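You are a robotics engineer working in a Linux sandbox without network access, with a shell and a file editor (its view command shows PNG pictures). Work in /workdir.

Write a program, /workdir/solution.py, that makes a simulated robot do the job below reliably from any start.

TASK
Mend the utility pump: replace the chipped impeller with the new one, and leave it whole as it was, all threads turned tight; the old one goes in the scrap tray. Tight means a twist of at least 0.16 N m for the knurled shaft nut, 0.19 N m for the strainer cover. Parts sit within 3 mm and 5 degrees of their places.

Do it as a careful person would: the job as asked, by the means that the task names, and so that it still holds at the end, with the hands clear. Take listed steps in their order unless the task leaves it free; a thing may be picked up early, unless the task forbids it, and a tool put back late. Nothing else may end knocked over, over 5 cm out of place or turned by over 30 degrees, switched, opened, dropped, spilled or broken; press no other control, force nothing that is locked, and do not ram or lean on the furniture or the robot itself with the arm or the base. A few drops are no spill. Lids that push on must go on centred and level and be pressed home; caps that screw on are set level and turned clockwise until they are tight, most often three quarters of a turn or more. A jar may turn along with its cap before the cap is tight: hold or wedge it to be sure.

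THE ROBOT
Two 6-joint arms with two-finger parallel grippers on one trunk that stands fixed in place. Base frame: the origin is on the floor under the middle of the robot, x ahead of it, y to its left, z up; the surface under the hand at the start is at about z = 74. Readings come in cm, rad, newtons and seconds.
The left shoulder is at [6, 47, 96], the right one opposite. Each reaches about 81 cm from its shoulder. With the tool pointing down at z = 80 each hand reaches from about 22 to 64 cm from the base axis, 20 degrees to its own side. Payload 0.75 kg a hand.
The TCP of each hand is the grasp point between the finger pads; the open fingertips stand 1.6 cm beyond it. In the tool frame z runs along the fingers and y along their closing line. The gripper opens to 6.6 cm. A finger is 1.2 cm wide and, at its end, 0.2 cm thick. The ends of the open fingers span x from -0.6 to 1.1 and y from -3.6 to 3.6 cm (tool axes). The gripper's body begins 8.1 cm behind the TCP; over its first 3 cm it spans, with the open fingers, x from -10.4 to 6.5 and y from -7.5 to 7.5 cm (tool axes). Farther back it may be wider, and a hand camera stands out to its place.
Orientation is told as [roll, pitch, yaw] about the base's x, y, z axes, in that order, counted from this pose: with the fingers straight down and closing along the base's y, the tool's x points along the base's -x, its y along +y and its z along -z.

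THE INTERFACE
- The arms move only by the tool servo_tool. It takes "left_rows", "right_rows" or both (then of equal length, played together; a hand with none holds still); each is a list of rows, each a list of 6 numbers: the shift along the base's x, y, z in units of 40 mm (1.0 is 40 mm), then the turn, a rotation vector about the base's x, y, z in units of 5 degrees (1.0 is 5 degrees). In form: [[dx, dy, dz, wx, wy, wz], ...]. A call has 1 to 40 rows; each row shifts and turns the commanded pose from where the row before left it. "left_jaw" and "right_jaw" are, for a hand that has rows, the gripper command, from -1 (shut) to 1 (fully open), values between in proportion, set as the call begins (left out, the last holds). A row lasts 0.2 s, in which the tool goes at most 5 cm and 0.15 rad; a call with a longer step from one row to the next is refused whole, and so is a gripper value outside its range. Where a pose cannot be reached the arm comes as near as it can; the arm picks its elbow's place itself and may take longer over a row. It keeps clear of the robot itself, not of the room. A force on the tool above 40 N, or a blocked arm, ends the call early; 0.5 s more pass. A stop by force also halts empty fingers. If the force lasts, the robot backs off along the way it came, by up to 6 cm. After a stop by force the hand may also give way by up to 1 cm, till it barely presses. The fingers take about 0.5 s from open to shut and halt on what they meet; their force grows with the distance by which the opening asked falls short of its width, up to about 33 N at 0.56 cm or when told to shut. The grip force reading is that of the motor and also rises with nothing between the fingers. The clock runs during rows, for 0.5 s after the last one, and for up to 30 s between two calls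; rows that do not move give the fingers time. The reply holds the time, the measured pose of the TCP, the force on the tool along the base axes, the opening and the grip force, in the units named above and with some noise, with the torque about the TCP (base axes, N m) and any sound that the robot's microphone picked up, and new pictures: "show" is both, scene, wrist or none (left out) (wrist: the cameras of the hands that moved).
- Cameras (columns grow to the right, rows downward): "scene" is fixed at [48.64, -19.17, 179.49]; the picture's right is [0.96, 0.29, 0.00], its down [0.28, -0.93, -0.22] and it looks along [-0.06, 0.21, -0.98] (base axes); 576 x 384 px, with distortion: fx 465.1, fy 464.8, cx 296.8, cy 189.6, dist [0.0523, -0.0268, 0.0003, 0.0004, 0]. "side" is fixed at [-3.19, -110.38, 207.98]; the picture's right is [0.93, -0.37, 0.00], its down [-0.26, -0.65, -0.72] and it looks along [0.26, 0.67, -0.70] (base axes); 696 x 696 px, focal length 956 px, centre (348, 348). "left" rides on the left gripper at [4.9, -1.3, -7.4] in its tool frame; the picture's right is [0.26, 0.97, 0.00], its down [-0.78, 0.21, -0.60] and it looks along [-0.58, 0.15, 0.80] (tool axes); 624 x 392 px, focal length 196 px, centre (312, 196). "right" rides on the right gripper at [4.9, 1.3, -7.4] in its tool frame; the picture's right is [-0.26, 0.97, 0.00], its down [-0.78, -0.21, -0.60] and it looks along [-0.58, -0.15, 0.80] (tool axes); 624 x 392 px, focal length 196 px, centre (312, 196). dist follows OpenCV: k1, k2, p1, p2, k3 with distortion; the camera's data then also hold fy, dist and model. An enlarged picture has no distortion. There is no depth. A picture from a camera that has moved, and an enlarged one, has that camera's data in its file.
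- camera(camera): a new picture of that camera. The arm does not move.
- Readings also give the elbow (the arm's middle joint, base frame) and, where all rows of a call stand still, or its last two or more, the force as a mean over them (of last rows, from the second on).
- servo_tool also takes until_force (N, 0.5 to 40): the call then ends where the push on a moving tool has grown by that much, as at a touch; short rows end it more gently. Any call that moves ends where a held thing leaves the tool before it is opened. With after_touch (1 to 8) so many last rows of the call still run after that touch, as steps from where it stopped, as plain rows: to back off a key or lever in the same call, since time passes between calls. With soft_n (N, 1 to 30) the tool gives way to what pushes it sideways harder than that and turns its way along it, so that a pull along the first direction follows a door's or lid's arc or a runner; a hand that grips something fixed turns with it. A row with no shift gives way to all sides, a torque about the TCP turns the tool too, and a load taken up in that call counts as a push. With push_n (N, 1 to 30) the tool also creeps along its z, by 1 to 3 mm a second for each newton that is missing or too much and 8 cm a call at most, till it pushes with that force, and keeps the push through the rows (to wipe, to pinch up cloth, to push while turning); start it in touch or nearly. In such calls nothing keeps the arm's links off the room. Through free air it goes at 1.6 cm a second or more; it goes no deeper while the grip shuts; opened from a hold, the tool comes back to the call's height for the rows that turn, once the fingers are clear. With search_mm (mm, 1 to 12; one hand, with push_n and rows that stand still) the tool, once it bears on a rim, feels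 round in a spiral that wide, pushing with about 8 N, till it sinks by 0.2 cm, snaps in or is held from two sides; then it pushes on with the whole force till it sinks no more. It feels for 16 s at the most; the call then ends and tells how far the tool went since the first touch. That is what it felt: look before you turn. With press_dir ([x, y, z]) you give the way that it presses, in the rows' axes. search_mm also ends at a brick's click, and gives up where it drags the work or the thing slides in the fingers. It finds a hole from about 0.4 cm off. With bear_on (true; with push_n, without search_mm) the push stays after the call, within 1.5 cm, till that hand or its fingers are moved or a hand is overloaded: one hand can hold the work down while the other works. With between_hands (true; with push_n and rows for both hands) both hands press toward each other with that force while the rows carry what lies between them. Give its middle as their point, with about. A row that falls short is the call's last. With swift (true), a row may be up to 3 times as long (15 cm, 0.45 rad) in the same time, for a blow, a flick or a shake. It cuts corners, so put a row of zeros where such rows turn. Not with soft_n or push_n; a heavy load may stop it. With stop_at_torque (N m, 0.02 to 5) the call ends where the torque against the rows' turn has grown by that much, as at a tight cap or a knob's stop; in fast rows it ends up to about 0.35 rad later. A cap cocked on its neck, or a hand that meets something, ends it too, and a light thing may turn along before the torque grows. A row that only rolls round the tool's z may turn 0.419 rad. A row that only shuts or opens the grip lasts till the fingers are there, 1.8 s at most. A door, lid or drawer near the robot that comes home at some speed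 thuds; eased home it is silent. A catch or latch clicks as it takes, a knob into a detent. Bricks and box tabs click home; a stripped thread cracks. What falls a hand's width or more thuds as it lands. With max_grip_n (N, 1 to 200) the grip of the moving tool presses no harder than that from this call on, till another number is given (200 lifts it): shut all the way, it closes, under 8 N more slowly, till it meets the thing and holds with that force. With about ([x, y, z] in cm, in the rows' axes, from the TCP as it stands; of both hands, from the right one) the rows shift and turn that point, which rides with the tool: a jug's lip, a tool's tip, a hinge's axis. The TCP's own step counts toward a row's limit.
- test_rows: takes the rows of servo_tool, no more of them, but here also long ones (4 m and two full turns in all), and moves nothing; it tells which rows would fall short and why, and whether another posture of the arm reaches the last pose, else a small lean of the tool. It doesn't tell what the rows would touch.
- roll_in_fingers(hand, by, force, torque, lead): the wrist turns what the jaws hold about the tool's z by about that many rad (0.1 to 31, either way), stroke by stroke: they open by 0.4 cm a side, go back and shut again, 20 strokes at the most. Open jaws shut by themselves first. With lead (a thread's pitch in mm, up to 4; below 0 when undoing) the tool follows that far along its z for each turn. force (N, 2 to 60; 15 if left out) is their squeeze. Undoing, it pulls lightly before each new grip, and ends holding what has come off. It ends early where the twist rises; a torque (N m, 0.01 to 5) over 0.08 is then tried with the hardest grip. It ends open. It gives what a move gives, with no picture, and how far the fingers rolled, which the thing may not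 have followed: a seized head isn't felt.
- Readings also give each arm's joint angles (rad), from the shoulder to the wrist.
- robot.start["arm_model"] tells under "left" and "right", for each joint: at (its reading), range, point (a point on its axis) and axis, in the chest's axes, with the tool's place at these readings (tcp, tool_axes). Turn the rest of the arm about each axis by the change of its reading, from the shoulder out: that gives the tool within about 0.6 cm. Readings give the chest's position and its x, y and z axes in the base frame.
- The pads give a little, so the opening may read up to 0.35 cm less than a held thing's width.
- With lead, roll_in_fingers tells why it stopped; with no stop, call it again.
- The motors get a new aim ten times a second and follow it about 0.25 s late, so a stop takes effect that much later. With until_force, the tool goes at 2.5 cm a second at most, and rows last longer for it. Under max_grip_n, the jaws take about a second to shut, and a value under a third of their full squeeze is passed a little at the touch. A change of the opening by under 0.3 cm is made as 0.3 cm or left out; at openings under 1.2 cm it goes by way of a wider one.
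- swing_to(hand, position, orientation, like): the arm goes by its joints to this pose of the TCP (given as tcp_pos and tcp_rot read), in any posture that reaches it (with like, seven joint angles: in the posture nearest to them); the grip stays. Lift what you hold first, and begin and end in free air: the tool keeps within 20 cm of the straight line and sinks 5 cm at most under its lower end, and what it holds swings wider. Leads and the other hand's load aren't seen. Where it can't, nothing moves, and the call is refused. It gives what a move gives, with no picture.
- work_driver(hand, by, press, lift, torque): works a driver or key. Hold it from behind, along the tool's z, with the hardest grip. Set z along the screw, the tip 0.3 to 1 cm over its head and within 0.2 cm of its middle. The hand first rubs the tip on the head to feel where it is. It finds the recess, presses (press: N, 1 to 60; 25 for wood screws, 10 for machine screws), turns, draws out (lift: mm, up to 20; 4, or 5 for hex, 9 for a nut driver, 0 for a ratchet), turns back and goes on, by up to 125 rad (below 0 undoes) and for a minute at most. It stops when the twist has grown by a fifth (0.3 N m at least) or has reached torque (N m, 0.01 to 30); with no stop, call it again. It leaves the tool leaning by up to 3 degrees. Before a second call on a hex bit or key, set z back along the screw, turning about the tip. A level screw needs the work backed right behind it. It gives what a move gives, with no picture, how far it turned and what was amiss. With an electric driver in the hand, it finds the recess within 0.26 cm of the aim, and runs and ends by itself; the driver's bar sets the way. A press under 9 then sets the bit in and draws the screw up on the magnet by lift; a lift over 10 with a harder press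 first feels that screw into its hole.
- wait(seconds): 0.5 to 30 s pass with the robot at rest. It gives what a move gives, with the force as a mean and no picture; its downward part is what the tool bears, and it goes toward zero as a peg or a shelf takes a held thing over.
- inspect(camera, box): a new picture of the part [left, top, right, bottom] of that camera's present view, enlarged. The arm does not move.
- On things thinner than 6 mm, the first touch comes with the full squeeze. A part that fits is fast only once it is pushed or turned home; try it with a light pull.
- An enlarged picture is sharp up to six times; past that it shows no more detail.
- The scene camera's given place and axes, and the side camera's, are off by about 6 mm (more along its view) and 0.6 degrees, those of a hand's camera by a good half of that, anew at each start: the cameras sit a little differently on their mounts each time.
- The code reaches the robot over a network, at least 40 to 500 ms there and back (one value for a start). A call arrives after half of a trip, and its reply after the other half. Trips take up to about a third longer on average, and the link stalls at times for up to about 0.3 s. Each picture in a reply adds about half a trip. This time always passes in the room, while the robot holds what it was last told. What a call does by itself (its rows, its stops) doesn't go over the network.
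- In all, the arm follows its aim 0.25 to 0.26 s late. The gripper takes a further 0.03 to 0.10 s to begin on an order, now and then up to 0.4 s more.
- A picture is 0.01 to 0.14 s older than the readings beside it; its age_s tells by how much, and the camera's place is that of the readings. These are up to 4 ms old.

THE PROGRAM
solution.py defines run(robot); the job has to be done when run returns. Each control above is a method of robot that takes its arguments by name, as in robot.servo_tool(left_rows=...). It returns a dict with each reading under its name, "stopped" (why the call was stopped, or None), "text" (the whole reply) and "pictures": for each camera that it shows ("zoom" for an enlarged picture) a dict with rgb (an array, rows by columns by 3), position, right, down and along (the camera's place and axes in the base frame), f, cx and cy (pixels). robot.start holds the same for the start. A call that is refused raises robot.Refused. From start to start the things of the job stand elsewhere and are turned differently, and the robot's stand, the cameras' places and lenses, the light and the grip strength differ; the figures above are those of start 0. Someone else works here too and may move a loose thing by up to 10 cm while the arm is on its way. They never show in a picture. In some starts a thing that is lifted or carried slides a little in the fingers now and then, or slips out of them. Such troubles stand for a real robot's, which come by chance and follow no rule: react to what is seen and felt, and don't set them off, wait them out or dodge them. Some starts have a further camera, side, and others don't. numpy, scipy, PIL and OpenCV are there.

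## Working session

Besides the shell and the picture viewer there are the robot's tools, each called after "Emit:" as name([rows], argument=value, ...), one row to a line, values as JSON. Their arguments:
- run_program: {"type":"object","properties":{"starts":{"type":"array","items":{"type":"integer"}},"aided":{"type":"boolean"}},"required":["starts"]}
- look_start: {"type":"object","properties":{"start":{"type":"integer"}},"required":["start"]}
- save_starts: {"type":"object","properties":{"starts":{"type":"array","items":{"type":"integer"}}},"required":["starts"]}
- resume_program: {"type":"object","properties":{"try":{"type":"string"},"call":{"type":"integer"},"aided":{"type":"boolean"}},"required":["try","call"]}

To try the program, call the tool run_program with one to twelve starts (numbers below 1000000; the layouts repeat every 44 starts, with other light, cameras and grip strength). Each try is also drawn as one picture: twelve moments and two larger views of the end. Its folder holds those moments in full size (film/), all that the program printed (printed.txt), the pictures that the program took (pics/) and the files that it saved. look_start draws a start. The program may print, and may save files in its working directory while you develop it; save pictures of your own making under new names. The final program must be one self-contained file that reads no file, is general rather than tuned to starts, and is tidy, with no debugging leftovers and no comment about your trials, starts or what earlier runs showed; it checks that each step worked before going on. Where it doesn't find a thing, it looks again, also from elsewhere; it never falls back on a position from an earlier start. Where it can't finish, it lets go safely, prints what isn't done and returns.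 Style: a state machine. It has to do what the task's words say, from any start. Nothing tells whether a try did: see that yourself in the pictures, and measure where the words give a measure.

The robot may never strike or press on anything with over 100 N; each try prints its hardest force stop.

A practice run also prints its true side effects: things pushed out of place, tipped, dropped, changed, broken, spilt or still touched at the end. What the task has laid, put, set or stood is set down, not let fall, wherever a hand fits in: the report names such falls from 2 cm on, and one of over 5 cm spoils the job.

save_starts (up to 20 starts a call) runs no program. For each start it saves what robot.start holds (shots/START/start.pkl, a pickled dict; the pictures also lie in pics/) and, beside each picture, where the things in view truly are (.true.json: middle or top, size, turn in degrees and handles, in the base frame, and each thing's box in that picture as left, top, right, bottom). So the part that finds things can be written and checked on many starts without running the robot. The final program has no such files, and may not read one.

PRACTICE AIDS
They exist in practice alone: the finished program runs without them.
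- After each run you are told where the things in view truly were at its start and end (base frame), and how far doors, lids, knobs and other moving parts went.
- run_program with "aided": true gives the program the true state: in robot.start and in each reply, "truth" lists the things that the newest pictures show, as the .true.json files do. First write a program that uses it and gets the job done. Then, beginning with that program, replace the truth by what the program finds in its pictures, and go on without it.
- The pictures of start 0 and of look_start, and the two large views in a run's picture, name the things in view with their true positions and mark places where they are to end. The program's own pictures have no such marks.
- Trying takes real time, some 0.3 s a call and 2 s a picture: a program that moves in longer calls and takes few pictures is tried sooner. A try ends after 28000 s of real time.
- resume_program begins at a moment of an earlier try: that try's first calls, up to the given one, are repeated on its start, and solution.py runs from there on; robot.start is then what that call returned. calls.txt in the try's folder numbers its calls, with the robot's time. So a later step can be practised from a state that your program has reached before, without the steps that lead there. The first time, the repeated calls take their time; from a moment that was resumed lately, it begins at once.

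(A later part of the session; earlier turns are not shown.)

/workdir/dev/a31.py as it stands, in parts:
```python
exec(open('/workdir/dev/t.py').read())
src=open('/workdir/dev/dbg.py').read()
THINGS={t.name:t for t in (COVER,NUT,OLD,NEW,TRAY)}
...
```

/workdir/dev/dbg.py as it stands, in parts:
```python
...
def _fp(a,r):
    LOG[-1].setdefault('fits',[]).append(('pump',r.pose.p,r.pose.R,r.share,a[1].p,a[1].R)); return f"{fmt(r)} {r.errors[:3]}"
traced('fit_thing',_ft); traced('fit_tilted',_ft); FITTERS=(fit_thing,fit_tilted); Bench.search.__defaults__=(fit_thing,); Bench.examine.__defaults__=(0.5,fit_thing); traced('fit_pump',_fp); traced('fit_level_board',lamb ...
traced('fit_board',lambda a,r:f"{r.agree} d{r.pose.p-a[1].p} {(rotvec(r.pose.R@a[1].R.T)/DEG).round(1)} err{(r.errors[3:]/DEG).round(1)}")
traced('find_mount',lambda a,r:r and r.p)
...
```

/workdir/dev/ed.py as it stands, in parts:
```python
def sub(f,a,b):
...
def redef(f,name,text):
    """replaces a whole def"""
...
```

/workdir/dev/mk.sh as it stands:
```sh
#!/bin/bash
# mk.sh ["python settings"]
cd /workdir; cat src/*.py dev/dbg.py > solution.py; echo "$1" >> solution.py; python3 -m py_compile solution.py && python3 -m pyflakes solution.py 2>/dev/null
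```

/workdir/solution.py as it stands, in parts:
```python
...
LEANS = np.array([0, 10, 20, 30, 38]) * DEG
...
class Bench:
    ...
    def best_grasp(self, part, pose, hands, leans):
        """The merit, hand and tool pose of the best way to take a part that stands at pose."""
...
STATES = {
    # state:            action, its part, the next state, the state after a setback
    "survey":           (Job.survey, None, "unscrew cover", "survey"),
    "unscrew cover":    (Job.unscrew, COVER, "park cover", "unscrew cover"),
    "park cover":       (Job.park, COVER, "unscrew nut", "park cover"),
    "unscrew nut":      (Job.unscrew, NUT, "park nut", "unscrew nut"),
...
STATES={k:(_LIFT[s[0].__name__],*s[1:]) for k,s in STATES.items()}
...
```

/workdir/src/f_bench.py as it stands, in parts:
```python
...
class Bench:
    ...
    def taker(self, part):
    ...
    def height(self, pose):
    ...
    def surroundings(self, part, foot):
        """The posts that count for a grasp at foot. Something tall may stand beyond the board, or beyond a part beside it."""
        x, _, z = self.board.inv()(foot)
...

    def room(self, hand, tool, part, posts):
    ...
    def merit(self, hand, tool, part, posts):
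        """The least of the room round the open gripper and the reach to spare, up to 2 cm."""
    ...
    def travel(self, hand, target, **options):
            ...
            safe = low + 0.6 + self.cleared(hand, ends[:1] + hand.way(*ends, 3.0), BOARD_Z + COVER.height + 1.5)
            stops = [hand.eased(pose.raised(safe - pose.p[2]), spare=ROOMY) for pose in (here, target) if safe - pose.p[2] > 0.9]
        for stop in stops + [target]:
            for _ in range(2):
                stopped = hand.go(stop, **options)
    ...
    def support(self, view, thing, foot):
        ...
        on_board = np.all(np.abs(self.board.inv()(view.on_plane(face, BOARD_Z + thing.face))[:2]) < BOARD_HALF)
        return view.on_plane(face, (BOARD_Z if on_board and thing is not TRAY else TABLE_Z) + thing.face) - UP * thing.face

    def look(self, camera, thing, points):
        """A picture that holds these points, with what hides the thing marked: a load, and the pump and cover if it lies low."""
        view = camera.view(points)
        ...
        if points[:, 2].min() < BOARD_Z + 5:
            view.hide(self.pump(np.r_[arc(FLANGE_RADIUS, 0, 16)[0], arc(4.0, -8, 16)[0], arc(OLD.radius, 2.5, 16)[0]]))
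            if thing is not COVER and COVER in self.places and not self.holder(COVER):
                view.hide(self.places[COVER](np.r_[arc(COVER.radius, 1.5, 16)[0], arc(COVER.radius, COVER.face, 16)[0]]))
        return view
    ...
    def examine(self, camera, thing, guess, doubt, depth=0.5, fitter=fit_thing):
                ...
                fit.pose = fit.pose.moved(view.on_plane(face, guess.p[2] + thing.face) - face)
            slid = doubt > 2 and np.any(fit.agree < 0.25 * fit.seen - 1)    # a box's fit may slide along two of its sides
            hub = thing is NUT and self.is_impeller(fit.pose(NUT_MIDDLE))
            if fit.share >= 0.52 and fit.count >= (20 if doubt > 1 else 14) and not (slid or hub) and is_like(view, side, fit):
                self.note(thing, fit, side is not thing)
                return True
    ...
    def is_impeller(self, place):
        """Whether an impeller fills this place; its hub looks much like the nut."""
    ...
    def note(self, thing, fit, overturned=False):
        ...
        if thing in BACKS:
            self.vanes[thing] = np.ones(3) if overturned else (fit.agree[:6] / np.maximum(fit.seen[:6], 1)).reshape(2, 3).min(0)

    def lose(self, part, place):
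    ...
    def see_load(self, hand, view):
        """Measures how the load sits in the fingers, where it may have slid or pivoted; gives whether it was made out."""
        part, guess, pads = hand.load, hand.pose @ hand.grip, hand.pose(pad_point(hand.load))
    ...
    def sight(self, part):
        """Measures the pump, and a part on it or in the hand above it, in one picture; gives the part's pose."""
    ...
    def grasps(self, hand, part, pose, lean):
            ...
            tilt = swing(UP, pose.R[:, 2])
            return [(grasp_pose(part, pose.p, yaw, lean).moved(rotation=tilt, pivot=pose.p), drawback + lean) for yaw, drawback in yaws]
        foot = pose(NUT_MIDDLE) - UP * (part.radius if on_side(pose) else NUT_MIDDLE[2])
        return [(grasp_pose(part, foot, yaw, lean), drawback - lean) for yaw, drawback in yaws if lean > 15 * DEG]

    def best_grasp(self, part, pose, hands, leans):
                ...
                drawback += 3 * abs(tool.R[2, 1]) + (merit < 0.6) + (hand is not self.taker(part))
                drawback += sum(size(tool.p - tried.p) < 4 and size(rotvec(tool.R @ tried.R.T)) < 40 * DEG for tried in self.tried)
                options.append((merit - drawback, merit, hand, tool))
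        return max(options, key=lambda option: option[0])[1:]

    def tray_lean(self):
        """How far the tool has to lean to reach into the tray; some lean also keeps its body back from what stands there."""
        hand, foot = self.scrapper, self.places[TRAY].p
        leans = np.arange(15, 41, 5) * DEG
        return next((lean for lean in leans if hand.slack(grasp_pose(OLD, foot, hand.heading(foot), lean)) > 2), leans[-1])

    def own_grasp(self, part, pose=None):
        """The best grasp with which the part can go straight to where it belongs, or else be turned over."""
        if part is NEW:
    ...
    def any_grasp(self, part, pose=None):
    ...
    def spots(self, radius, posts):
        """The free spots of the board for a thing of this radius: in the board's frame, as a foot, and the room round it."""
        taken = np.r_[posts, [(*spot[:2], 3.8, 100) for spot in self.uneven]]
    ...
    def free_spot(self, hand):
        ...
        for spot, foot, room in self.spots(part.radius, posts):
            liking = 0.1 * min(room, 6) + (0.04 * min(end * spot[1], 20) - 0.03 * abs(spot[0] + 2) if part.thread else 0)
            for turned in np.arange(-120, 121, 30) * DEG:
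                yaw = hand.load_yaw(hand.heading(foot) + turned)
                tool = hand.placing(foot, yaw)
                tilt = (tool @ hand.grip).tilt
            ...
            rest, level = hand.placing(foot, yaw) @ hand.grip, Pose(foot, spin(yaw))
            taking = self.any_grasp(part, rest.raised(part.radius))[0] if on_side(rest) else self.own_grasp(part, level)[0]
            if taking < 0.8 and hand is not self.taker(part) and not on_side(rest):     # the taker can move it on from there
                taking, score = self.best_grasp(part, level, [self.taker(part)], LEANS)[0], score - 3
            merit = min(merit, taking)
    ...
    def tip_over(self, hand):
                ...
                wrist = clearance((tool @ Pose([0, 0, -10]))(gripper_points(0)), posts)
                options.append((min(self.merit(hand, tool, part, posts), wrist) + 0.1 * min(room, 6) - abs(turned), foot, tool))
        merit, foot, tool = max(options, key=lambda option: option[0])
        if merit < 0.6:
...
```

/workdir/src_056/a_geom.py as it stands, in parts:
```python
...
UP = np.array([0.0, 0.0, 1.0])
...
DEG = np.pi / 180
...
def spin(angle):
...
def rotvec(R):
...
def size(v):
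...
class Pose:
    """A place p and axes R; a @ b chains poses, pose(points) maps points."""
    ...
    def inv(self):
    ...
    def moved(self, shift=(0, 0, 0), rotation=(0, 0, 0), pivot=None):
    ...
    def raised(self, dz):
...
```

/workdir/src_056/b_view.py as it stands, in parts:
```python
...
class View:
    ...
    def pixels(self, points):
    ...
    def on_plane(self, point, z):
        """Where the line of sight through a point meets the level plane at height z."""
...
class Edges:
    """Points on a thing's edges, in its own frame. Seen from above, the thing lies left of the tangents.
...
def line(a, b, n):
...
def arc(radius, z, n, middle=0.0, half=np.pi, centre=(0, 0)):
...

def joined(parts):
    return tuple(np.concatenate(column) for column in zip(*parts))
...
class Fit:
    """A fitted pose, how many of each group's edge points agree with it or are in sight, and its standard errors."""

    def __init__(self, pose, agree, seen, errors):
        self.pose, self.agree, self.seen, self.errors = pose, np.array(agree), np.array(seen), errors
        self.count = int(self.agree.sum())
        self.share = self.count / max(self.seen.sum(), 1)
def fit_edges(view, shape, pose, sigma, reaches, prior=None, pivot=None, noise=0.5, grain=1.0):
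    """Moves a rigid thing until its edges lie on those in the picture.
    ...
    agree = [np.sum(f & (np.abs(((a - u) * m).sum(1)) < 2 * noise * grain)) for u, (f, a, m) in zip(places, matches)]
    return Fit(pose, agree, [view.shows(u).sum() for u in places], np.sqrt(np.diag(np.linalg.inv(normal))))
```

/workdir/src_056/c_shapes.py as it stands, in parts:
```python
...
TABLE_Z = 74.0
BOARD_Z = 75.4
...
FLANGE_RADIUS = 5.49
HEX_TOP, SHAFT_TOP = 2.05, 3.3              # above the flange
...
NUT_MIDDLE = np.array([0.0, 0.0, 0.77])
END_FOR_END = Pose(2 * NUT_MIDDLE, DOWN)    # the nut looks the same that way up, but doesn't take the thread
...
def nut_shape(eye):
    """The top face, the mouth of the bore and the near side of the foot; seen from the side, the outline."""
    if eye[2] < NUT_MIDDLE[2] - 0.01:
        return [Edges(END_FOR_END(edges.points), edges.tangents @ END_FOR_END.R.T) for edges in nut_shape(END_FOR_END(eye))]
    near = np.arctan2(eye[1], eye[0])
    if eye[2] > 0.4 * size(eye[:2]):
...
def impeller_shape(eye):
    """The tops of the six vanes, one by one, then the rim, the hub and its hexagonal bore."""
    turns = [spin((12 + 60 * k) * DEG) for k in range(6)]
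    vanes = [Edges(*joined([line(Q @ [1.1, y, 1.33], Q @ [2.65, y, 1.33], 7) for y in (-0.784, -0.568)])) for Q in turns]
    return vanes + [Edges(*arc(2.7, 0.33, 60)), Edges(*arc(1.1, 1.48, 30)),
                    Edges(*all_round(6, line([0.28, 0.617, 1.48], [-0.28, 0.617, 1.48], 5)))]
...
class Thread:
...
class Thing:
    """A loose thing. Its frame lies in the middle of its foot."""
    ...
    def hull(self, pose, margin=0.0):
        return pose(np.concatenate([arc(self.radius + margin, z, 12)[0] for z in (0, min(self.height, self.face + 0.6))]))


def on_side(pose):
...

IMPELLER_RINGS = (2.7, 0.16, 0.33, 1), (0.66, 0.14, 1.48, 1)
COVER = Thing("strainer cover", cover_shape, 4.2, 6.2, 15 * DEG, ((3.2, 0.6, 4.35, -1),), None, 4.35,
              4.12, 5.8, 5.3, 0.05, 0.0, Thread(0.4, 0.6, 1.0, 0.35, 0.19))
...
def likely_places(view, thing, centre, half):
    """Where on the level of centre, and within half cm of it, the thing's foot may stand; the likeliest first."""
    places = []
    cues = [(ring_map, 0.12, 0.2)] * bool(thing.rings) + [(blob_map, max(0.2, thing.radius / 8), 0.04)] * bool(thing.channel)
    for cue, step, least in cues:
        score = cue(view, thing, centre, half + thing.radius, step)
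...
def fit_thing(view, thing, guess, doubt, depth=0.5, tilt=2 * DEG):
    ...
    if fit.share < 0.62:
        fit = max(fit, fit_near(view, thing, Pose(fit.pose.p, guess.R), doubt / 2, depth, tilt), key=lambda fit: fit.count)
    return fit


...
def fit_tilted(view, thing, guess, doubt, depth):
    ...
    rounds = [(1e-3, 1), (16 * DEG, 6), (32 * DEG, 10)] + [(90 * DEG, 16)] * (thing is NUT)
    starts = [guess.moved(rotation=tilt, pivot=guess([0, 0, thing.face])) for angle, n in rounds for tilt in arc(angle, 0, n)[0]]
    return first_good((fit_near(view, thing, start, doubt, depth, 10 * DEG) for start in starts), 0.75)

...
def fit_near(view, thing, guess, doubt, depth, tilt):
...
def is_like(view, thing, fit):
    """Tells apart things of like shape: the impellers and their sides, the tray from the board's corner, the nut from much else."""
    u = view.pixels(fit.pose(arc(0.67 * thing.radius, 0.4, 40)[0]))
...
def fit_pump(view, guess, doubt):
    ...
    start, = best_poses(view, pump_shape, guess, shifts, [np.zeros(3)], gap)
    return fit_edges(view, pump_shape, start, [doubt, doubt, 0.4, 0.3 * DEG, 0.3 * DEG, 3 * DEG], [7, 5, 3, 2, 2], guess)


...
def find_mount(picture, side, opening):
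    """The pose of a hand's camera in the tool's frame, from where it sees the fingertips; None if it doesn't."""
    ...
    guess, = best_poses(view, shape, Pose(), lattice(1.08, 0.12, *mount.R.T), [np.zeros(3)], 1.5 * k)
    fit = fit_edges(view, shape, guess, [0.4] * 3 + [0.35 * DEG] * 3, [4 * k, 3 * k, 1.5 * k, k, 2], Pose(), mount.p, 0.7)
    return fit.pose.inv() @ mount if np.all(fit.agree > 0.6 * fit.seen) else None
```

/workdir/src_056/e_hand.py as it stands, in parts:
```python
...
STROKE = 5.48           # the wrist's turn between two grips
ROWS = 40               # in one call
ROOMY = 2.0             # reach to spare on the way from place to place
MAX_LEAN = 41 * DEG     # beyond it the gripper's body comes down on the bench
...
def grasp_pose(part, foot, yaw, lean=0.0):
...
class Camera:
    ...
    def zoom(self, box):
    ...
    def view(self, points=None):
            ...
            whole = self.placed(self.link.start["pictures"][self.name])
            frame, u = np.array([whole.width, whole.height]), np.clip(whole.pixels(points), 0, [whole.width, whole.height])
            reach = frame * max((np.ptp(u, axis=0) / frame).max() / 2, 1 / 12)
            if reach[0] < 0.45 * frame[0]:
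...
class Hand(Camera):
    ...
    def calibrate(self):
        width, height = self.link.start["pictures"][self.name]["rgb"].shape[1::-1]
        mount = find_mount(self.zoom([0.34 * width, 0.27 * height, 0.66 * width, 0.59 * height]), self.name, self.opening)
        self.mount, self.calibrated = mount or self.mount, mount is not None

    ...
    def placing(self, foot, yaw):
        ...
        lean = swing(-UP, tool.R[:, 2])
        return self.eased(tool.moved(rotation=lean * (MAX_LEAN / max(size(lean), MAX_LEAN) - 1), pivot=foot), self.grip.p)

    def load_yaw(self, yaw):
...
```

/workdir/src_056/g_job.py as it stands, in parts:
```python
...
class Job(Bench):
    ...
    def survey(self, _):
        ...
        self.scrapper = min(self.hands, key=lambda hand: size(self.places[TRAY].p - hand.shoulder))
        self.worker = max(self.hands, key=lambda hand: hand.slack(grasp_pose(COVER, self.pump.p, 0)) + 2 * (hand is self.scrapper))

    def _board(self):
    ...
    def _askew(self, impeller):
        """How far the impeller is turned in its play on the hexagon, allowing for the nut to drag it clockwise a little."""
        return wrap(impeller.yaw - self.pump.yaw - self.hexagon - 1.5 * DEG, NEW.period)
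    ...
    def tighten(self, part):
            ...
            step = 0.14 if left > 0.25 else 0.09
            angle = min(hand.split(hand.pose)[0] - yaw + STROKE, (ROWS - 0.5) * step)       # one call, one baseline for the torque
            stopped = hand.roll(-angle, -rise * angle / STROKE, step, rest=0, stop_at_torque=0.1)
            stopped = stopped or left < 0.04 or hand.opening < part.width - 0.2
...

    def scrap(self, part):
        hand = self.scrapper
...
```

```bash
cd /workdir && python3 - <<'E'
import sys; sys.path.insert(0,'dev')
from ed import *
# --- b_view: no standard errors
sub('v','''    """A fitted pose, how many of each group's edge points agree with it or are in sight, and its standard errors."""

    def __init__(self, pose, agree, seen, errors):
        self.pose, self.agree, self.seen, self.errors = pose, np.array(agree), np.array(seen), errors
''','''    """A fitted pose, and how many of each group's edge points agree with it and how many are in sight."""

    def __init__(self, pose, agree, seen):
        self.pose, self.agree, self.seen = pose, np.array(agree), np.array(seen)
''')
sub('v',''', np.sqrt(np.diag(np.linalg.inv(normal))))''',''')''')
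sub('/workdir/dev/dbg.py',' {r.errors[:3]}','')
sub('/workdir/dev/dbg.py',' err{(r.errors[3:]/DEG).round(1)}','')
# --- c_shapes
sub('s','''        return [Edges(END_FOR_END(edges.points), edges.tangents @ END_FOR_END.R.T) for edges in nut_shape(END_FOR_END(eye))]
''','''        return [Edges(END_FOR_END(e.points), e.tangents @ END_FOR_END.R.T) for e in nut_shape(END_FOR_END(eye))]
''')
sub('s','''    turns = [spin((12 + 60 * k) * DEG) for k in range(6)]
    vanes = [Edges(*joined([line(Q @ [1.1, y, 1.33], Q @ [2.65, y, 1.33], 7) for y in (-0.784, -0.568)])) for Q in turns]
''','''    points, tangents = joined([line([1.1, y, 1.33], [2.65, y, 1.33], 7) for y in (-0.784, -0.568)])
    vanes = [Edges(points @ Q.T, tangents @ Q.T) for Q in (spin((12 + 60 * k) * DEG) for k in range(6))]
''')
sub('s','''        return pose(np.concatenate([arc(self.radius + margin, z, 12)[0] for z in (0, min(self.height, self.face + 0.6))]))
''','''        top = min(self.height, self.face + 0.6)
        return pose(circles((self.radius + margin, 0), (self.radius + margin, top), n=12))
''')
sub('v','''def joined(parts):''','''def circles(*levels, n=16):
    """Points on level circles round the z axis, each given by its radius and height."""
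    return np.concatenate([arc(radius, z, n)[0] for radius, z in levels])


def joined(parts):''')
s=open('src/c_shapes.py').read()
a=s.index('IMPELLER_RINGS = '); b=s.index('BACKS = ')
s=s[:a]+'''COVER = Thing("strainer cover", cover_shape, radius=4.2, height=6.2, period=15 * DEG, rings=((3.2, 0.6, 4.35, -1),),
              channel=None, face=4.35, width=4.12, gape=5.8, pinch=5.3, ahead=0.05, seat=0.0,
              thread=Thread(lead=0.4, mouth=0.6, rim=1.0, play=0.35, twist=0.19))
NUT = Thing("shaft nut", nut_shape, radius=1.13, height=1.35, period=0,
            rings=((1.09, 0.13, 1.35, 1), (0.47, 0.13, 1.35, 1)),
            channel="yellow", face=0.95, width=2.12, gape=3.6, pinch=1.0, ahead=0.1, seat=2.3,
            thread=Thread(lead=0.125, mouth=3.1, rim=SHAFT_TOP, play=0.2, twist=0.16))
OLD = Thing("chipped impeller", impeller_shape, radius=2.85, height=1.3, period=60 * DEG,
            rings=((2.7, 0.16, 0.33, 1), (0.66, 0.14, 1.48, 1)),
            channel="red", face=0.7, width=5.48, gape=6.6, pinch=0.95, ahead=0.3, seat=1.0)
NEW = replace(OLD, name="new impeller", channel="yellow")
TRAY = Thing("scrap tray", tray_shape, radius=6.5, height=2.6, period=90 * DEG, rings=(), channel="red", face=1.5)
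'''+s[b:]
open('src/c_shapes.py','w').write(s)
sub('s','''    places = []
    cues = [(ring_map, 0.12, 0.2)] * bool(thing.rings) + [(blob_map, max(0.2, thing.radius / 8), 0.04)] * bool(thing.channel)
''','''    places, cues = [], []
    if thing.rings:
        cues.append((ring_map, 0.12, 0.2))
    if thing.channel:
        cues.append((blob_map, max(0.2, thing.radius / 8), 0.04))
''')
sub('s','''        fit = max(fit, fit_near(view, thing, Pose(fit.pose.p, guess.R), doubt / 2, depth, tilt), key=lambda fit: fit.count)
    return fit
''','''        finer = fit_near(view, thing, Pose(fit.pose.p, guess.R), doubt / 2, depth, tilt)
        return finer if finer.count > fit.count else fit
    return fit
''')
sub('s','''    starts = [guess.moved(rotation=tilt, pivot=guess([0, 0, thing.face])) for angle, n in rounds for tilt in arc(angle, 0, n)[0]]
''','''    tilts = np.concatenate([arc(angle, 0, n)[0] for angle, n in rounds])
    starts = [guess.moved(rotation=tilt, pivot=guess([0, 0, thing.face])) for tilt in tilts]
''')
sub('s','''    """Tells apart things of like shape: the impellers and their sides, the tray from the board's corner, the nut from much else."""''',
'''    """Tells like shapes apart: the impellers and their sides, the tray from the board's corner, the nut from a hub."""''')
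sub('s','''    return fit_edges(view, pump_shape, start, [doubt, doubt, 0.4, 0.3 * DEG, 0.3 * DEG, 3 * DEG], [7, 5, 3, 2, 2], guess)
''','''    sigma = [doubt, doubt, 0.4, 0.3 * DEG, 0.3 * DEG, 3 * DEG]
    return fit_edges(view, pump_shape, start, sigma, [7, 5, 3, 2, 2], guess)
''')
sub('s','''    fit = fit_edges(view, shape, guess, [0.4] * 3 + [0.35 * DEG] * 3, [4 * k, 3 * k, 1.5 * k, k, 2], Pose(), mount.p, 0.7)
''','''    sigma = [0.4] * 3 + [0.35 * DEG] * 3
    fit = fit_edges(view, shape, guess, sigma, [4 * k, 3 * k, 1.5 * k, k, 2], Pose(), mount.p, 0.7)
''')
# --- e_hand
sub('h','''            frame, u = np.array([whole.width, whole.height]), np.clip(whole.pixels(points), 0, [whole.width, whole.height])
''','''            frame = np.array([whole.width, whole.height])
            u = np.clip(whole.pixels(points), 0, frame)
''')
sub('h','''        mount = find_mount(self.zoom([0.34 * width, 0.27 * height, 0.66 * width, 0.59 * height]), self.name, self.opening)
''','''        fingertips = self.zoom([0.34 * width, 0.27 * height, 0.66 * width, 0.59 * height])
        mount = find_mount(fingertips, self.name, self.opening)
''')
sub('h','''        return self.eased(tool.moved(rotation=lean * (MAX_LEAN / max(size(lean), MAX_LEAN) - 1), pivot=foot), self.grip.p)
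''','''        excess = lean * (1 - MAX_LEAN / max(size(lean), MAX_LEAN))
        return self.eased(tool.moved(rotation=-excess, pivot=foot), self.grip.p)
''')
# --- f_bench
sub('b','''        """The posts that count for a grasp at foot. Something tall may stand beyond the board, or beyond a part beside it."""''',
'''        """The posts that count for a grasp at foot, with a fence for whatever tall stands behind the work."""''')
sub('b','''            stops = [hand.eased(pose.raised(safe - pose.p[2]), spare=ROOMY) for pose in (here, target) if safe - pose.p[2] > 0.9]
''','''            stops = [hand.eased(pose.raised(safe - pose.p[2]), spare=ROOMY)
                     for pose in (here, target) if safe - pose.p[2] > 0.9]
''')
sub('b','''        return view.on_plane(face, (BOARD_Z if on_board and thing is not TRAY else TABLE_Z) + thing.face) - UP * thing.face
''','''        ground = BOARD_Z if on_board and thing is not TRAY else TABLE_Z
        return view.on_plane(face, ground + thing.face) - UP * thing.face
''')
sub('b','''        """A picture that holds these points, with what hides the thing marked: a load, and the pump and cover if it lies low."""''',
'''        """A picture that holds these points, with what may hide the thing marked: a load, the pump and the cover."""''')
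sub('b','''self.pump(np.r_[arc(FLANGE_RADIUS, 0, 16)[0], arc(4.0, -8, 16)[0], arc(OLD.radius, 2.5, 16)[0]]))''','''self.pump(circles((FLANGE_RADIUS, 0), (4.0, -8), (OLD.radius, 2.5))))''')
sub('b','''self.places[COVER](np.r_[arc(COVER.radius, 1.5, 16)[0], arc(COVER.radius, COVER.face, 16)[0]]))''','''self.places[COVER](circles((COVER.radius, 1.5), (COVER.radius, COVER.face))))''')
sub('b','''            slid = doubt > 2 and np.any(fit.agree < 0.25 * fit.seen - 1)    # a box's fit may slide along two of its sides
            hub = thing is NUT and self.is_impeller(fit.pose(NUT_MIDDLE))
            if fit.share >= 0.52 and fit.count >= (20 if doubt > 1 else 14) and not (slid or hub) and is_like(view, side, fit):
''','''            good = fit.share >= 0.52 and fit.count >= (20 if doubt > 1 else 14)
            slid = doubt > 2 and np.any(fit.agree < 0.25 * fit.seen - 1)    # a box's fit may slide along its sides
            hub = thing is NUT and self.is_impeller(fit.pose(NUT_MIDDLE))
            if good and not (slid or hub) and is_like(view, side, fit):
''')
sub('b','''            self.vanes[thing] = np.ones(3) if overturned else (fit.agree[:6] / np.maximum(fit.seen[:6], 1)).reshape(2, 3).min(0)
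''','''            whole = np.ones(6) if overturned else fit.agree[:6] / np.maximum(fit.seen[:6], 1)
            self.vanes[thing] = whole.reshape(2, 3).min(0)
''')
sub('b','''        """Measures how the load sits in the fingers, where it may have slid or pivoted; gives whether it was made out."""''',
'''        """Measures how the load sits in the fingers, where it may slide or pivot; gives whether it was made out."""''')
sub('b','''            return [(grasp_pose(part, pose.p, yaw, lean).moved(rotation=tilt, pivot=pose.p), drawback + lean) for yaw, drawback in yaws]
''','''            return [(grasp_pose(part, pose.p, yaw, lean).moved(rotation=tilt, pivot=pose.p), drawback + lean)
                    for yaw, drawback in yaws]
''')
sub('b','''                drawback += sum(size(tool.p - tried.p) < 4 and size(rotvec(tool.R @ tried.R.T)) < 40 * DEG for tried in self.tried)
''','''                drawback += sum(is_near(tool, tried, 4, 40 * DEG) for tried in self.tried)
''')
s=open('src/a_geom.py').read().rstrip('\n')+'''


def is_near(a, b, distance, angle):
    return size(a.p - b.p) < distance and size(rotvec(a.R @ b.R.T)) < angle
'''
open('src/a_geom.py','w').write(s)
redef('b','tray_lean','''    def tray_lean(self):
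        """How far the tool has to lean to reach into the tray; some lean also keeps its body back from the leaflet."""
        hand, foot = self.scrapper, self.places[TRAY].p
        for lean in np.arange(15, 41, 5) * DEG:
            if hand.slack(grasp_pose(OLD, foot, hand.heading(foot), lean)) > 2:
                break
        return lean
''')
sub('b','''        """The free spots of the board for a thing of this radius: in the board's frame, as a foot, and the room round it."""''',
'''        """The board's free spots for a thing of this radius: each in the board's frame, as a foot, and its room."""''')
sub('b','''            liking = 0.1 * min(room, 6) + (0.04 * min(end * spot[1], 20) - 0.03 * abs(spot[0] + 2) if part.thread else 0)
''','''            liking = 0.1 * min(room, 6)
            if part.thread:
                liking += 0.04 * min(end * spot[1], 20) - 0.03 * abs(spot[0] + 2)
''')
sub('b','''            taking = self.any_grasp(part, rest.raised(part.radius))[0] if on_side(rest) else self.own_grasp(part, level)[0]
            if taking < 0.8 and hand is not self.taker(part) and not on_side(rest):     # the taker can move it on from there
''','''            taking, *_ = self.any_grasp(part, rest.raised(part.radius)) if on_side(rest) else self.own_grasp(part, level)
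            if taking < 0.8 and hand is not self.taker(part) and not on_side(rest):     # the taker can move it on
''')
sub('b','''                options.append((min(self.merit(hand, tool, part, posts), wrist) + 0.1 * min(room, 6) - abs(turned), foot, tool))
''','''                merit = min(self.merit(hand, tool, part, posts), wrist)
                options.append((merit + 0.1 * min(room, 6) - abs(turned), foot, tool))
''')
sub('j','''        self.worker = max(self.hands, key=lambda hand: hand.slack(grasp_pose(COVER, self.pump.p, 0)) + 2 * (hand is self.scrapper))
''','''        over_pump = grasp_pose(COVER, self.pump.p, 0)
        self.worker = max(self.hands, key=lambda hand: hand.slack(over_pump) + 2 * (hand is self.scrapper))
''')
sub('j','''        """How far the impeller is turned in its play on the hexagon, allowing for the nut to drag it clockwise a little."""''',
'''        """How far the impeller is turned in its play on the hexagon, allowing for the nut to drag it a little."""''')
sub('j','''            angle = min(hand.split(hand.pose)[0] - yaw + STROKE, (ROWS - 0.5) * step)       # one call, one baseline for the torque
''','''            angle = min(hand.split(hand.pose)[0] - yaw + STROKE, (ROWS - 0.5) * step)   # one call, one torque baseline
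''')
sub('j','''    def scrap(self, part):''','''    def scrap(self, _):''')
E
python3 dev/lint.py 120
```

```text
once: ['__call__', 'run', '__matmul__']
attr never read: set()
unused in pump_shape {'eye'}
unused in impeller_shape {'eye'}
unused in shape {'eye'}
1866 lines; [(100, 160), (110, 74), (120, 1), (125, 0), (130, 0)]
/f_bench.py 336             taking, *_ = self.any_grasp(part, rest.raised(part.radius)) if on_side(rest) else self.own_grasp(part, level)
```

```bash
cd /workdir && python3 - <<'E'
import sys; sys.path.insert(0,'dev')
from ed import *
sub('b','''            taking, *_ = self.any_grasp(part, rest.raised(part.radius)) if on_side(rest) else self.own_grasp(part, level)
            if taking < 0.8 and hand is not self.taker(part) and not on_side(rest):     # the taker can move it on
                taking, score = self.best_grasp(part, level, [self.taker(part)], LEANS)[0], score - 3
''','''            if on_side(rest):
                taking = self.any_grasp(part, rest.raised(part.radius))[0]
            else:
                taking = self.own_grasp(part, level)[0]
                if taking < 0.8 and hand is not self.taker(part):       # the taker can move it on from there
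                    taking, score = self.best_grasp(part, level, [self.taker(part)], LEANS)[0], score - 3
''')
open('src/0_doc.py','w').write('''"""Mends the utility pump.

The strainer cover and the shaft nut are unscrewed and parked on the board, the chipped impeller is pulled
and laid in the scrap tray, and the new impeller, the nut and the cover are put on and turned tight.

Things are found by fitting their edges to the pictures. The arms' readings are corrected by what each hand's
camera sees of the board, and the pump is measured in the same picture as the part that goes onto it.
The job is a state machine (STATES): each state checks its result, and a setback leads to a state that looks
again. Lengths are in cm and angles in rad, in the base frame unless said otherwise.
"""
''')
E
cat > dev/final.sh <<'E'
#!/bin/bash
cd /workdir; cat src/*.py > solution.py; python3 -m py_compile solution.py && echo built
E
python3 dev/lint.py 120; cp -r src src_057; sh dev/mk.sh; python3 /tmp/t12.py | head -3
```

```text
once: ['__matmul__', 'run', '__call__']
attr never read: set()
unused in pump_shape {'eye'}
unused in impeller_shape {'eye'}
unused in shape {'eye'}
1879 lines; [(100, 163), (110, 72), (120, 0), (125, 0), (130, 0)]
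050_start133 318 left pump [43. 10.] new [36. -3.] merit 2.0 -151 ok (array([ 44. , -11.9,  84.3]), 20, np.float64(4.6), np.float64(14.5))
050_start134 238 left pump [38. 10.] new [31. -2.] merit -0.6 -149 ok (array([ 39.6, -11.4,  84.3]), 20, np.float64(7.3), np.float64(9.4))
050_start135 304 left pump [37. 10.] new [29. -3.] merit -1.1 154 ok (array([ 38.6, -11.9,  84.3]), 20, np.float64(6.7), np.float64(9.5))
```

Emit:
run_program(starts=[179,182,184,185,186,191,192,193,195,231,233,238])

```text
start 179: the program ran to its end; ended at 986 s after 584 calls; force stops 0; side effects: none; picture: runs/057_start179/film.png
truly, at the start (base frame, cm): new impeller middle [31.0, -2.5, 76.9], turned -90.0 degrees; strainer cover middle [38.5, 10.0, 90.3], turned -90.0 degrees; scrap tray inside top [53.2, -29.8, 74.4], turned -101.0 degrees; utility pump middle [40.0, 10.0, 83.0], turned -90.0 degrees; pump repair board middle [36.5, 10.0, 75.5], turned -90.0 degrees; leaflet middle [64.6, 11.7, 87.3], turned -102.0 degrees; scrap tray middle [53.2, -29.8, 75.3], turned -101.0 degrees
truly, at the end (base frame, cm): new impeller middle [38.3, 10.1, 88.9], turned -29.0 degrees; strainer cover middle [38.3, 10.1, 90.3], turned 11.0 degrees; chipped impeller middle [53.2, -29.3, 75.1], turned 136.0 degrees; scrap tray inside top [52.8, -29.8, 74.4], turned -101.0 degrees; scrap tray middle [52.8, -29.8, 75.3], turned -101.0 degrees
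start cover: the strainer cover has slid in the fingers.
fetch cover: the strainer cover has to be taken anew.
[582 t982 r1138] withdraw
The new impeller is in, nut and cover are tight, and the old impeller lies in the scrap tray.

start 182: the program ran to its end; ended at 975 s after 533 calls; force stops 0; side effects: none; picture: runs/057_start182/film.png
truly, at the start (base frame, cm): new impeller middle [36.0, -2.5, 76.9], turned -90.0 degrees; strainer cover middle [43.5, 10.0, 90.3], turned -90.0 degrees; scrap tray inside top [53.9, -39.1, 74.4], turned -89.0 degrees; utility pump middle [45.0, 10.0, 83.0], turned -90.0 degrees; pump repair board middle [41.5, 10.0, 75.5], turned -90.0 degrees
truly, at the end (base frame, cm): strainer cover middle [43.4, 10.1, 90.3], turned 5.0 degrees; chipped impeller middle [54.9, -39.0, 75.1], turned 131.0 degrees; scrap tray inside top [53.9, -39.1, 74.4], turned -89.0 degrees; scrap tray middle [53.9, -39.1, 75.3], turned -89.0 degrees
[531 t970 r1121] withdraw
The new impeller is in, nut and cover are tight, and the old impeller lies in the scrap tray.

start 184: the program ran to its end; ended at 847 s after 514 calls; force stops 0; side effects: none; picture: runs/057_start184/film.png
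truly, at the start (base frame, cm): new impeller middle [36.0, 2.5, 76.9], turned -90.0 degrees; strainer cover middle [43.5, 15.0, 90.3], turned -90.0 degrees; scrap tray inside top [54.7, -33.5, 74.4], turned -93.0 degrees; utility pump middle [45.0, 15.0, 83.0], turned -90.0 degrees; pump repair board middle [41.5, 15.0, 75.5], turned -90.0 degrees
truly, at the end (base frame, cm): new impeller middle [43.3, 15.1, 88.9], turned -29.0 degrees; strainer cover middle [43.3, 15.1, 90.3], turned 7.0 degrees; chipped impeller middle [54.7, -33.5, 75.1], turned 134.0 degrees; scrap tray inside top [54.7, -33.5, 74.4], turned -93.0 degrees; scrap tray middle [54.7, -33.5, 75.3], turned -93.0 degrees; utility pump middle [44.8, 15.1, 83.0], turned -90.0 degrees
[512 t843 r992] withdraw
The new impeller is in, nut and cover are tight, and the old impeller lies in the scrap tray.

start 185: the program ran to its end; ended at 978 s after 523 calls; force stops 0; side effects: none; picture: runs/057_start185/film.png
truly, at the start (base frame, cm): new impeller middle [31.0, -2.5, 76.9], turned -90.0 degrees; strainer cover middle [38.5, 10.0, 90.3], turned -90.0 degrees; scrap tray inside top [60.3, -25.0, 74.4], turned -118.0 degrees; utility pump middle [40.0, 10.0, 83.0], turned -90.0 degrees; pump repair board middle [36.5, 10.0, 75.5], turned -90.0 degrees; leaflet middle [68.6, 12.5, 87.3], turned -88.0 degrees
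truly, at the end (base frame, cm): new impeller middle [38.3, 10.2, 88.9], turned -29.0 degrees; strainer cover middle [38.3, 10.2, 90.3], turned 5.0 degrees; chipped impeller middle [60.1, -24.9, 75.1], turned 141.0 degrees; scrap tray inside top [59.9, -25.2, 74.4], turned -118.0 degrees; utility pump middle [39.8, 10.1, 83.0], turned -90.0 degrees
[521 t973 r1122] withdraw
The new impeller is in, nut and cover are tight, and the old impeller lies in the scrap tray.

start 186: the program ran to its end; ended at 1079 s after 523 calls; force stops 0; side effects: none; picture: runs/057_start186/film.png
truly, at the start (base frame, cm): new impeller middle [36.0, 7.5, 76.9], turned -90.0 degrees; strainer cover middle [43.5, 20.0, 90.3], turned -90.0 degrees; scrap tray inside top [66.0, -22.1, 74.4], turned -110.0 degrees; utility pump middle [45.0, 20.0, 83.0], turned -90.0 degrees; pump repair board middle [41.5, 20.0, 75.5], turned -90.0 degrees; leaflet middle [69.1, 23.3, 87.3], turned -79.0 degrees
truly, at the end (base frame, cm): new impeller middle [43.4, 20.0, 88.9], turned -29.0 degrees; strainer cover middle [43.4, 20.0, 90.3], turned 4.0 degrees; chipped impeller middle [66.1, -22.1, 75.1], turned 142.0 degrees; scrap tray inside top [65.5, -22.3, 74.4], turned -110.0 degrees; utility pump middle [44.9, 20.0, 83.0], turned -90.0 degrees; pump repair board middle [41.5, 20.0, 75.5], turned -90.0 degrees
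[521 t1073 r1187] withdraw
The new impeller is in, nut and cover are tight, and the old impeller lies in the scrap tray.

start 191: the program ran to its end; ended at 1243 s after 710 calls; force stops 0; side effects: none; picture: runs/057_start191/film.png
truly, at the start (base frame, cm): new impeller middle [36.0, -2.5, 76.9], turned -90.0 degrees; strainer cover middle [43.5, 10.0, 90.3], turned -90.0 degrees; scrap tray inside top [57.8, -32.3, 74.4], turned -66.0 degrees; utility pump middle [45.0, 10.0, 83.0], turned -90.0 degrees; pump repair board middle [41.5, 10.0, 75.5], turned -90.0 degrees; leaflet middle [71.9, 4.5, 87.3], turned -103.0 degrees
truly, at the end (base frame, cm): new impeller middle [43.4, 10.1, 88.9], turned -29.0 degrees; strainer cover middle [43.4, 10.1, 90.3], turned 3.0 degrees; chipped impeller middle [58.1, -32.7, 75.1], turned -52.0 degrees; scrap tray inside top [57.7, -32.8, 74.4], turned -66.0 degrees; scrap tray middle [57.7, -32.8, 75.3], turned -66.0 degrees
pass old on: the chipped impeller has left the fingers.
pass old on: the chipped impeller isn't where it was.
pass old on: the fingers didn't get the chipped impeller.
pass old on: the chipped impeller isn't where it was.
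pass old on: the fingers didn't get the chipped impeller.
pass old on: the chipped impeller has left the fingers.
[708 t1238 r1364] withdraw
The new impeller is in, nut and cover are tight, and the old impeller lies in the scrap tray.

start 192: the program ran to its end; ended at 1094 s after 557 calls; force stops 0; side effects: none; picture: runs/057_start192/film.png
truly, at the start (base frame, cm): new impeller middle [36.0, 2.5, 76.9], turned -90.0 degrees; strainer cover middle [43.5, 15.0, 90.3], turned -90.0 degrees; scrap tray inside top [64.9, -31.3, 74.4], turned -96.0 degrees; utility pump middle [45.0, 15.0, 83.0], turned -90.0 degrees; pump repair board middle [41.5, 15.0, 75.5], turned -90.0 degrees; leaflet middle [66.2, 5.5, 87.3], turned -94.0 degrees
truly, at the end (base frame, cm): new impeller middle [43.3, 15.2, 88.9], turned -29.0 degrees; strainer cover middle [43.3, 15.1, 90.3], turned 4.0 degrees; chipped impeller middle [64.5, -31.8, 75.1], turned 135.0 degrees; scrap tray inside top [64.6, -31.9, 74.4], turned -97.0 degrees; utility pump middle [44.8, 15.1, 83.0], turned -90.0 degrees
park cover: the strainer cover has left the fingers.
[555 t1089 r1168] withdraw
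The new impeller is in, nut and cover are tight, and the old impeller lies in the scrap tray.

start 193: the program ran to its end; ended at 857 s after 519 calls; force stops 0; side effects: none; picture: runs/057_start193/film.png
truly, at the start (base frame, cm): new impeller middle [36.0, 2.5, 76.9], turned -90.0 degrees; strainer cover middle [43.5, 15.0, 90.3], turned -90.0 degrees; scrap tray inside top [66.0, -32.1, 74.4], turned -86.0 degrees; utility pump middle [45.0, 15.0, 83.0], turned -90.0 degrees; pump repair board middle [41.5, 15.0, 75.5], turned -90.0 degrees
truly, at the end (base frame, cm): new impeller middle [43.4, 15.1, 88.9], turned -29.0 degrees; strainer cover middle [43.3, 15.1, 90.3], turned 7.0 degrees; chipped impeller middle [65.9, -31.9, 75.1], turned 136.0 degrees; scrap tray inside top [65.7, -32.2, 74.4], turned -85.0 degrees; utility pump middle [44.8, 15.1, 83.0], turned -90.0 degrees; pump repair board middle [41.4, 15.0, 75.5], turned -90.0 degrees
[517 t853 r983] withdraw
The new impeller is in, nut and cover are tight, and the old impeller lies in the scrap tray.

start 195: the program ran to its end; ended at 901 s after 538 calls; force stops 0; side effects: none; picture: runs/057_start195/film.png
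truly, at the start (base frame, cm): new impeller middle [31.0, -7.5, 76.9], turned -90.0 degrees; strainer cover middle [38.5, 5.0, 90.3], turned -90.0 degrees; scrap tray inside top [46.1, -32.5, 74.4], turned -111.0 degrees; utility pump middle [40.0, 5.0, 83.0], turned -90.0 degrees; pump repair board middle [36.5, 5.0, 75.5], turned -90.0 degrees; scrap tray middle [46.1, -32.5, 75.3], turned -111.0 degrees; leaflet middle [68.2, -4.6, 87.3], turned -85.0 degrees
truly, at the end (base frame, cm): new impeller middle [38.3, 5.2, 88.9], turned -29.0 degrees; strainer cover middle [38.3, 5.2, 90.3], turned 6.0 degrees; chipped impeller middle [46.4, -32.2, 75.1], turned 141.0 degrees; scrap tray inside top [45.9, -32.6, 74.4], turned -112.0 degrees; scrap tray middle [45.9, -32.6, 75.3], turned -112.0 degrees
[536 t896 r1010] withdraw
The new impeller is in, nut and cover are tight, and the old impeller lies in the scrap tray.

start 231: the program ran to its end; ended at 849 s after 528 calls; force stops 0; side effects: none; picture: runs/057_start231/film.png
truly, at the start (base frame, cm): new impeller middle [41.0, 2.5, 76.9], turned -90.0 degrees; strainer cover middle [48.5, 15.0, 90.3], turned -90.0 degrees; scrap tray inside top [66.1, -24.7, 74.4], turned -95.0 degrees; utility pump middle [50.0, 15.0, 83.0], turned -90.0 degrees
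truly, at the end (base frame, cm): new impeller middle [48.4, 15.1, 88.9], turned -29.0 degrees; strainer cover middle [48.4, 15.1, 90.3], turned 27.0 degrees; chipped impeller middle [66.1, -25.0, 75.1], turned 140.0 degrees; scrap tray inside top [65.6, -25.0, 74.4], turned -95.0 degrees; utility pump middle [49.9, 15.1, 83.0], turned -90.0 degrees
[526 t844 r1040] withdraw
The new impeller is in, nut and cover are tight, and the old impeller lies in the scrap tray.

start 233: the program ran to its end; ended at 868 s after 541 calls; force stops 0; side effects: none; picture: runs/057_start233/film.png
truly, at the start (base frame, cm): new impeller middle [31.0, -7.5, 76.9], turned -90.0 degrees; strainer cover middle [38.5, 5.0, 90.3], turned -90.0 degrees; scrap tray inside top [52.9, -44.0, 74.4], turned -118.0 degrees; utility pump middle [40.0, 5.0, 83.0], turned -90.0 degrees; pump repair board middle [36.5, 5.0, 75.5], turned -90.0 degrees
truly, at the end (base frame, cm): new impeller middle [38.4, 5.1, 88.9], turned -89.0 degrees; strainer cover middle [38.4, 5.1, 90.3], turned 8.0 degrees; chipped impeller middle [52.6, -44.0, 75.1], turned 125.0 degrees; scrap tray inside top [52.7, -44.0, 74.4], turned -118.0 degrees; scrap tray middle [52.7, -44.0, 75.3], turned -118.0 degrees
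[539 t863 r981] withdraw
The new impeller is in, nut and cover are tight, and the old impeller lies in the scrap tray.

start 238: the program ran to its end; ended at 1020 s after 544 calls; force stops 0; side effects: none; picture: runs/057_start238/film.png
truly, at the start (base frame, cm): new impeller middle [41.0, 2.5, 76.9], turned -90.0 degrees; strainer cover middle [48.5, 15.0, 90.3], turned -90.0 degrees; scrap tray inside top [55.1, -33.7, 74.4], turned -105.0 degrees; utility pump middle [50.0, 15.0, 83.0], turned -90.0 degrees; pump repair board middle [46.5, 15.0, 75.5], turned -90.0 degrees
truly, at the end (base frame, cm): new impeller middle [48.3, 15.1, 88.9], turned -29.0 degrees; strainer cover middle [48.3, 15.1, 90.3], turned 3.0 degrees; chipped impeller middle [55.1, -33.2, 75.1], turned 139.0 degrees; scrap tray inside top [54.7, -33.8, 74.4], turned -105.0 degrees; scrap tray middle [54.7, -33.8, 75.3], turned -105.0 degrees; utility pump middle [49.8, 15.1, 83.0], turned -90.0 degrees
[542 t1015 r1085] withdraw
The new impeller is in, nut and cover are tight, and the old impeller lies in the scrap tray.
```

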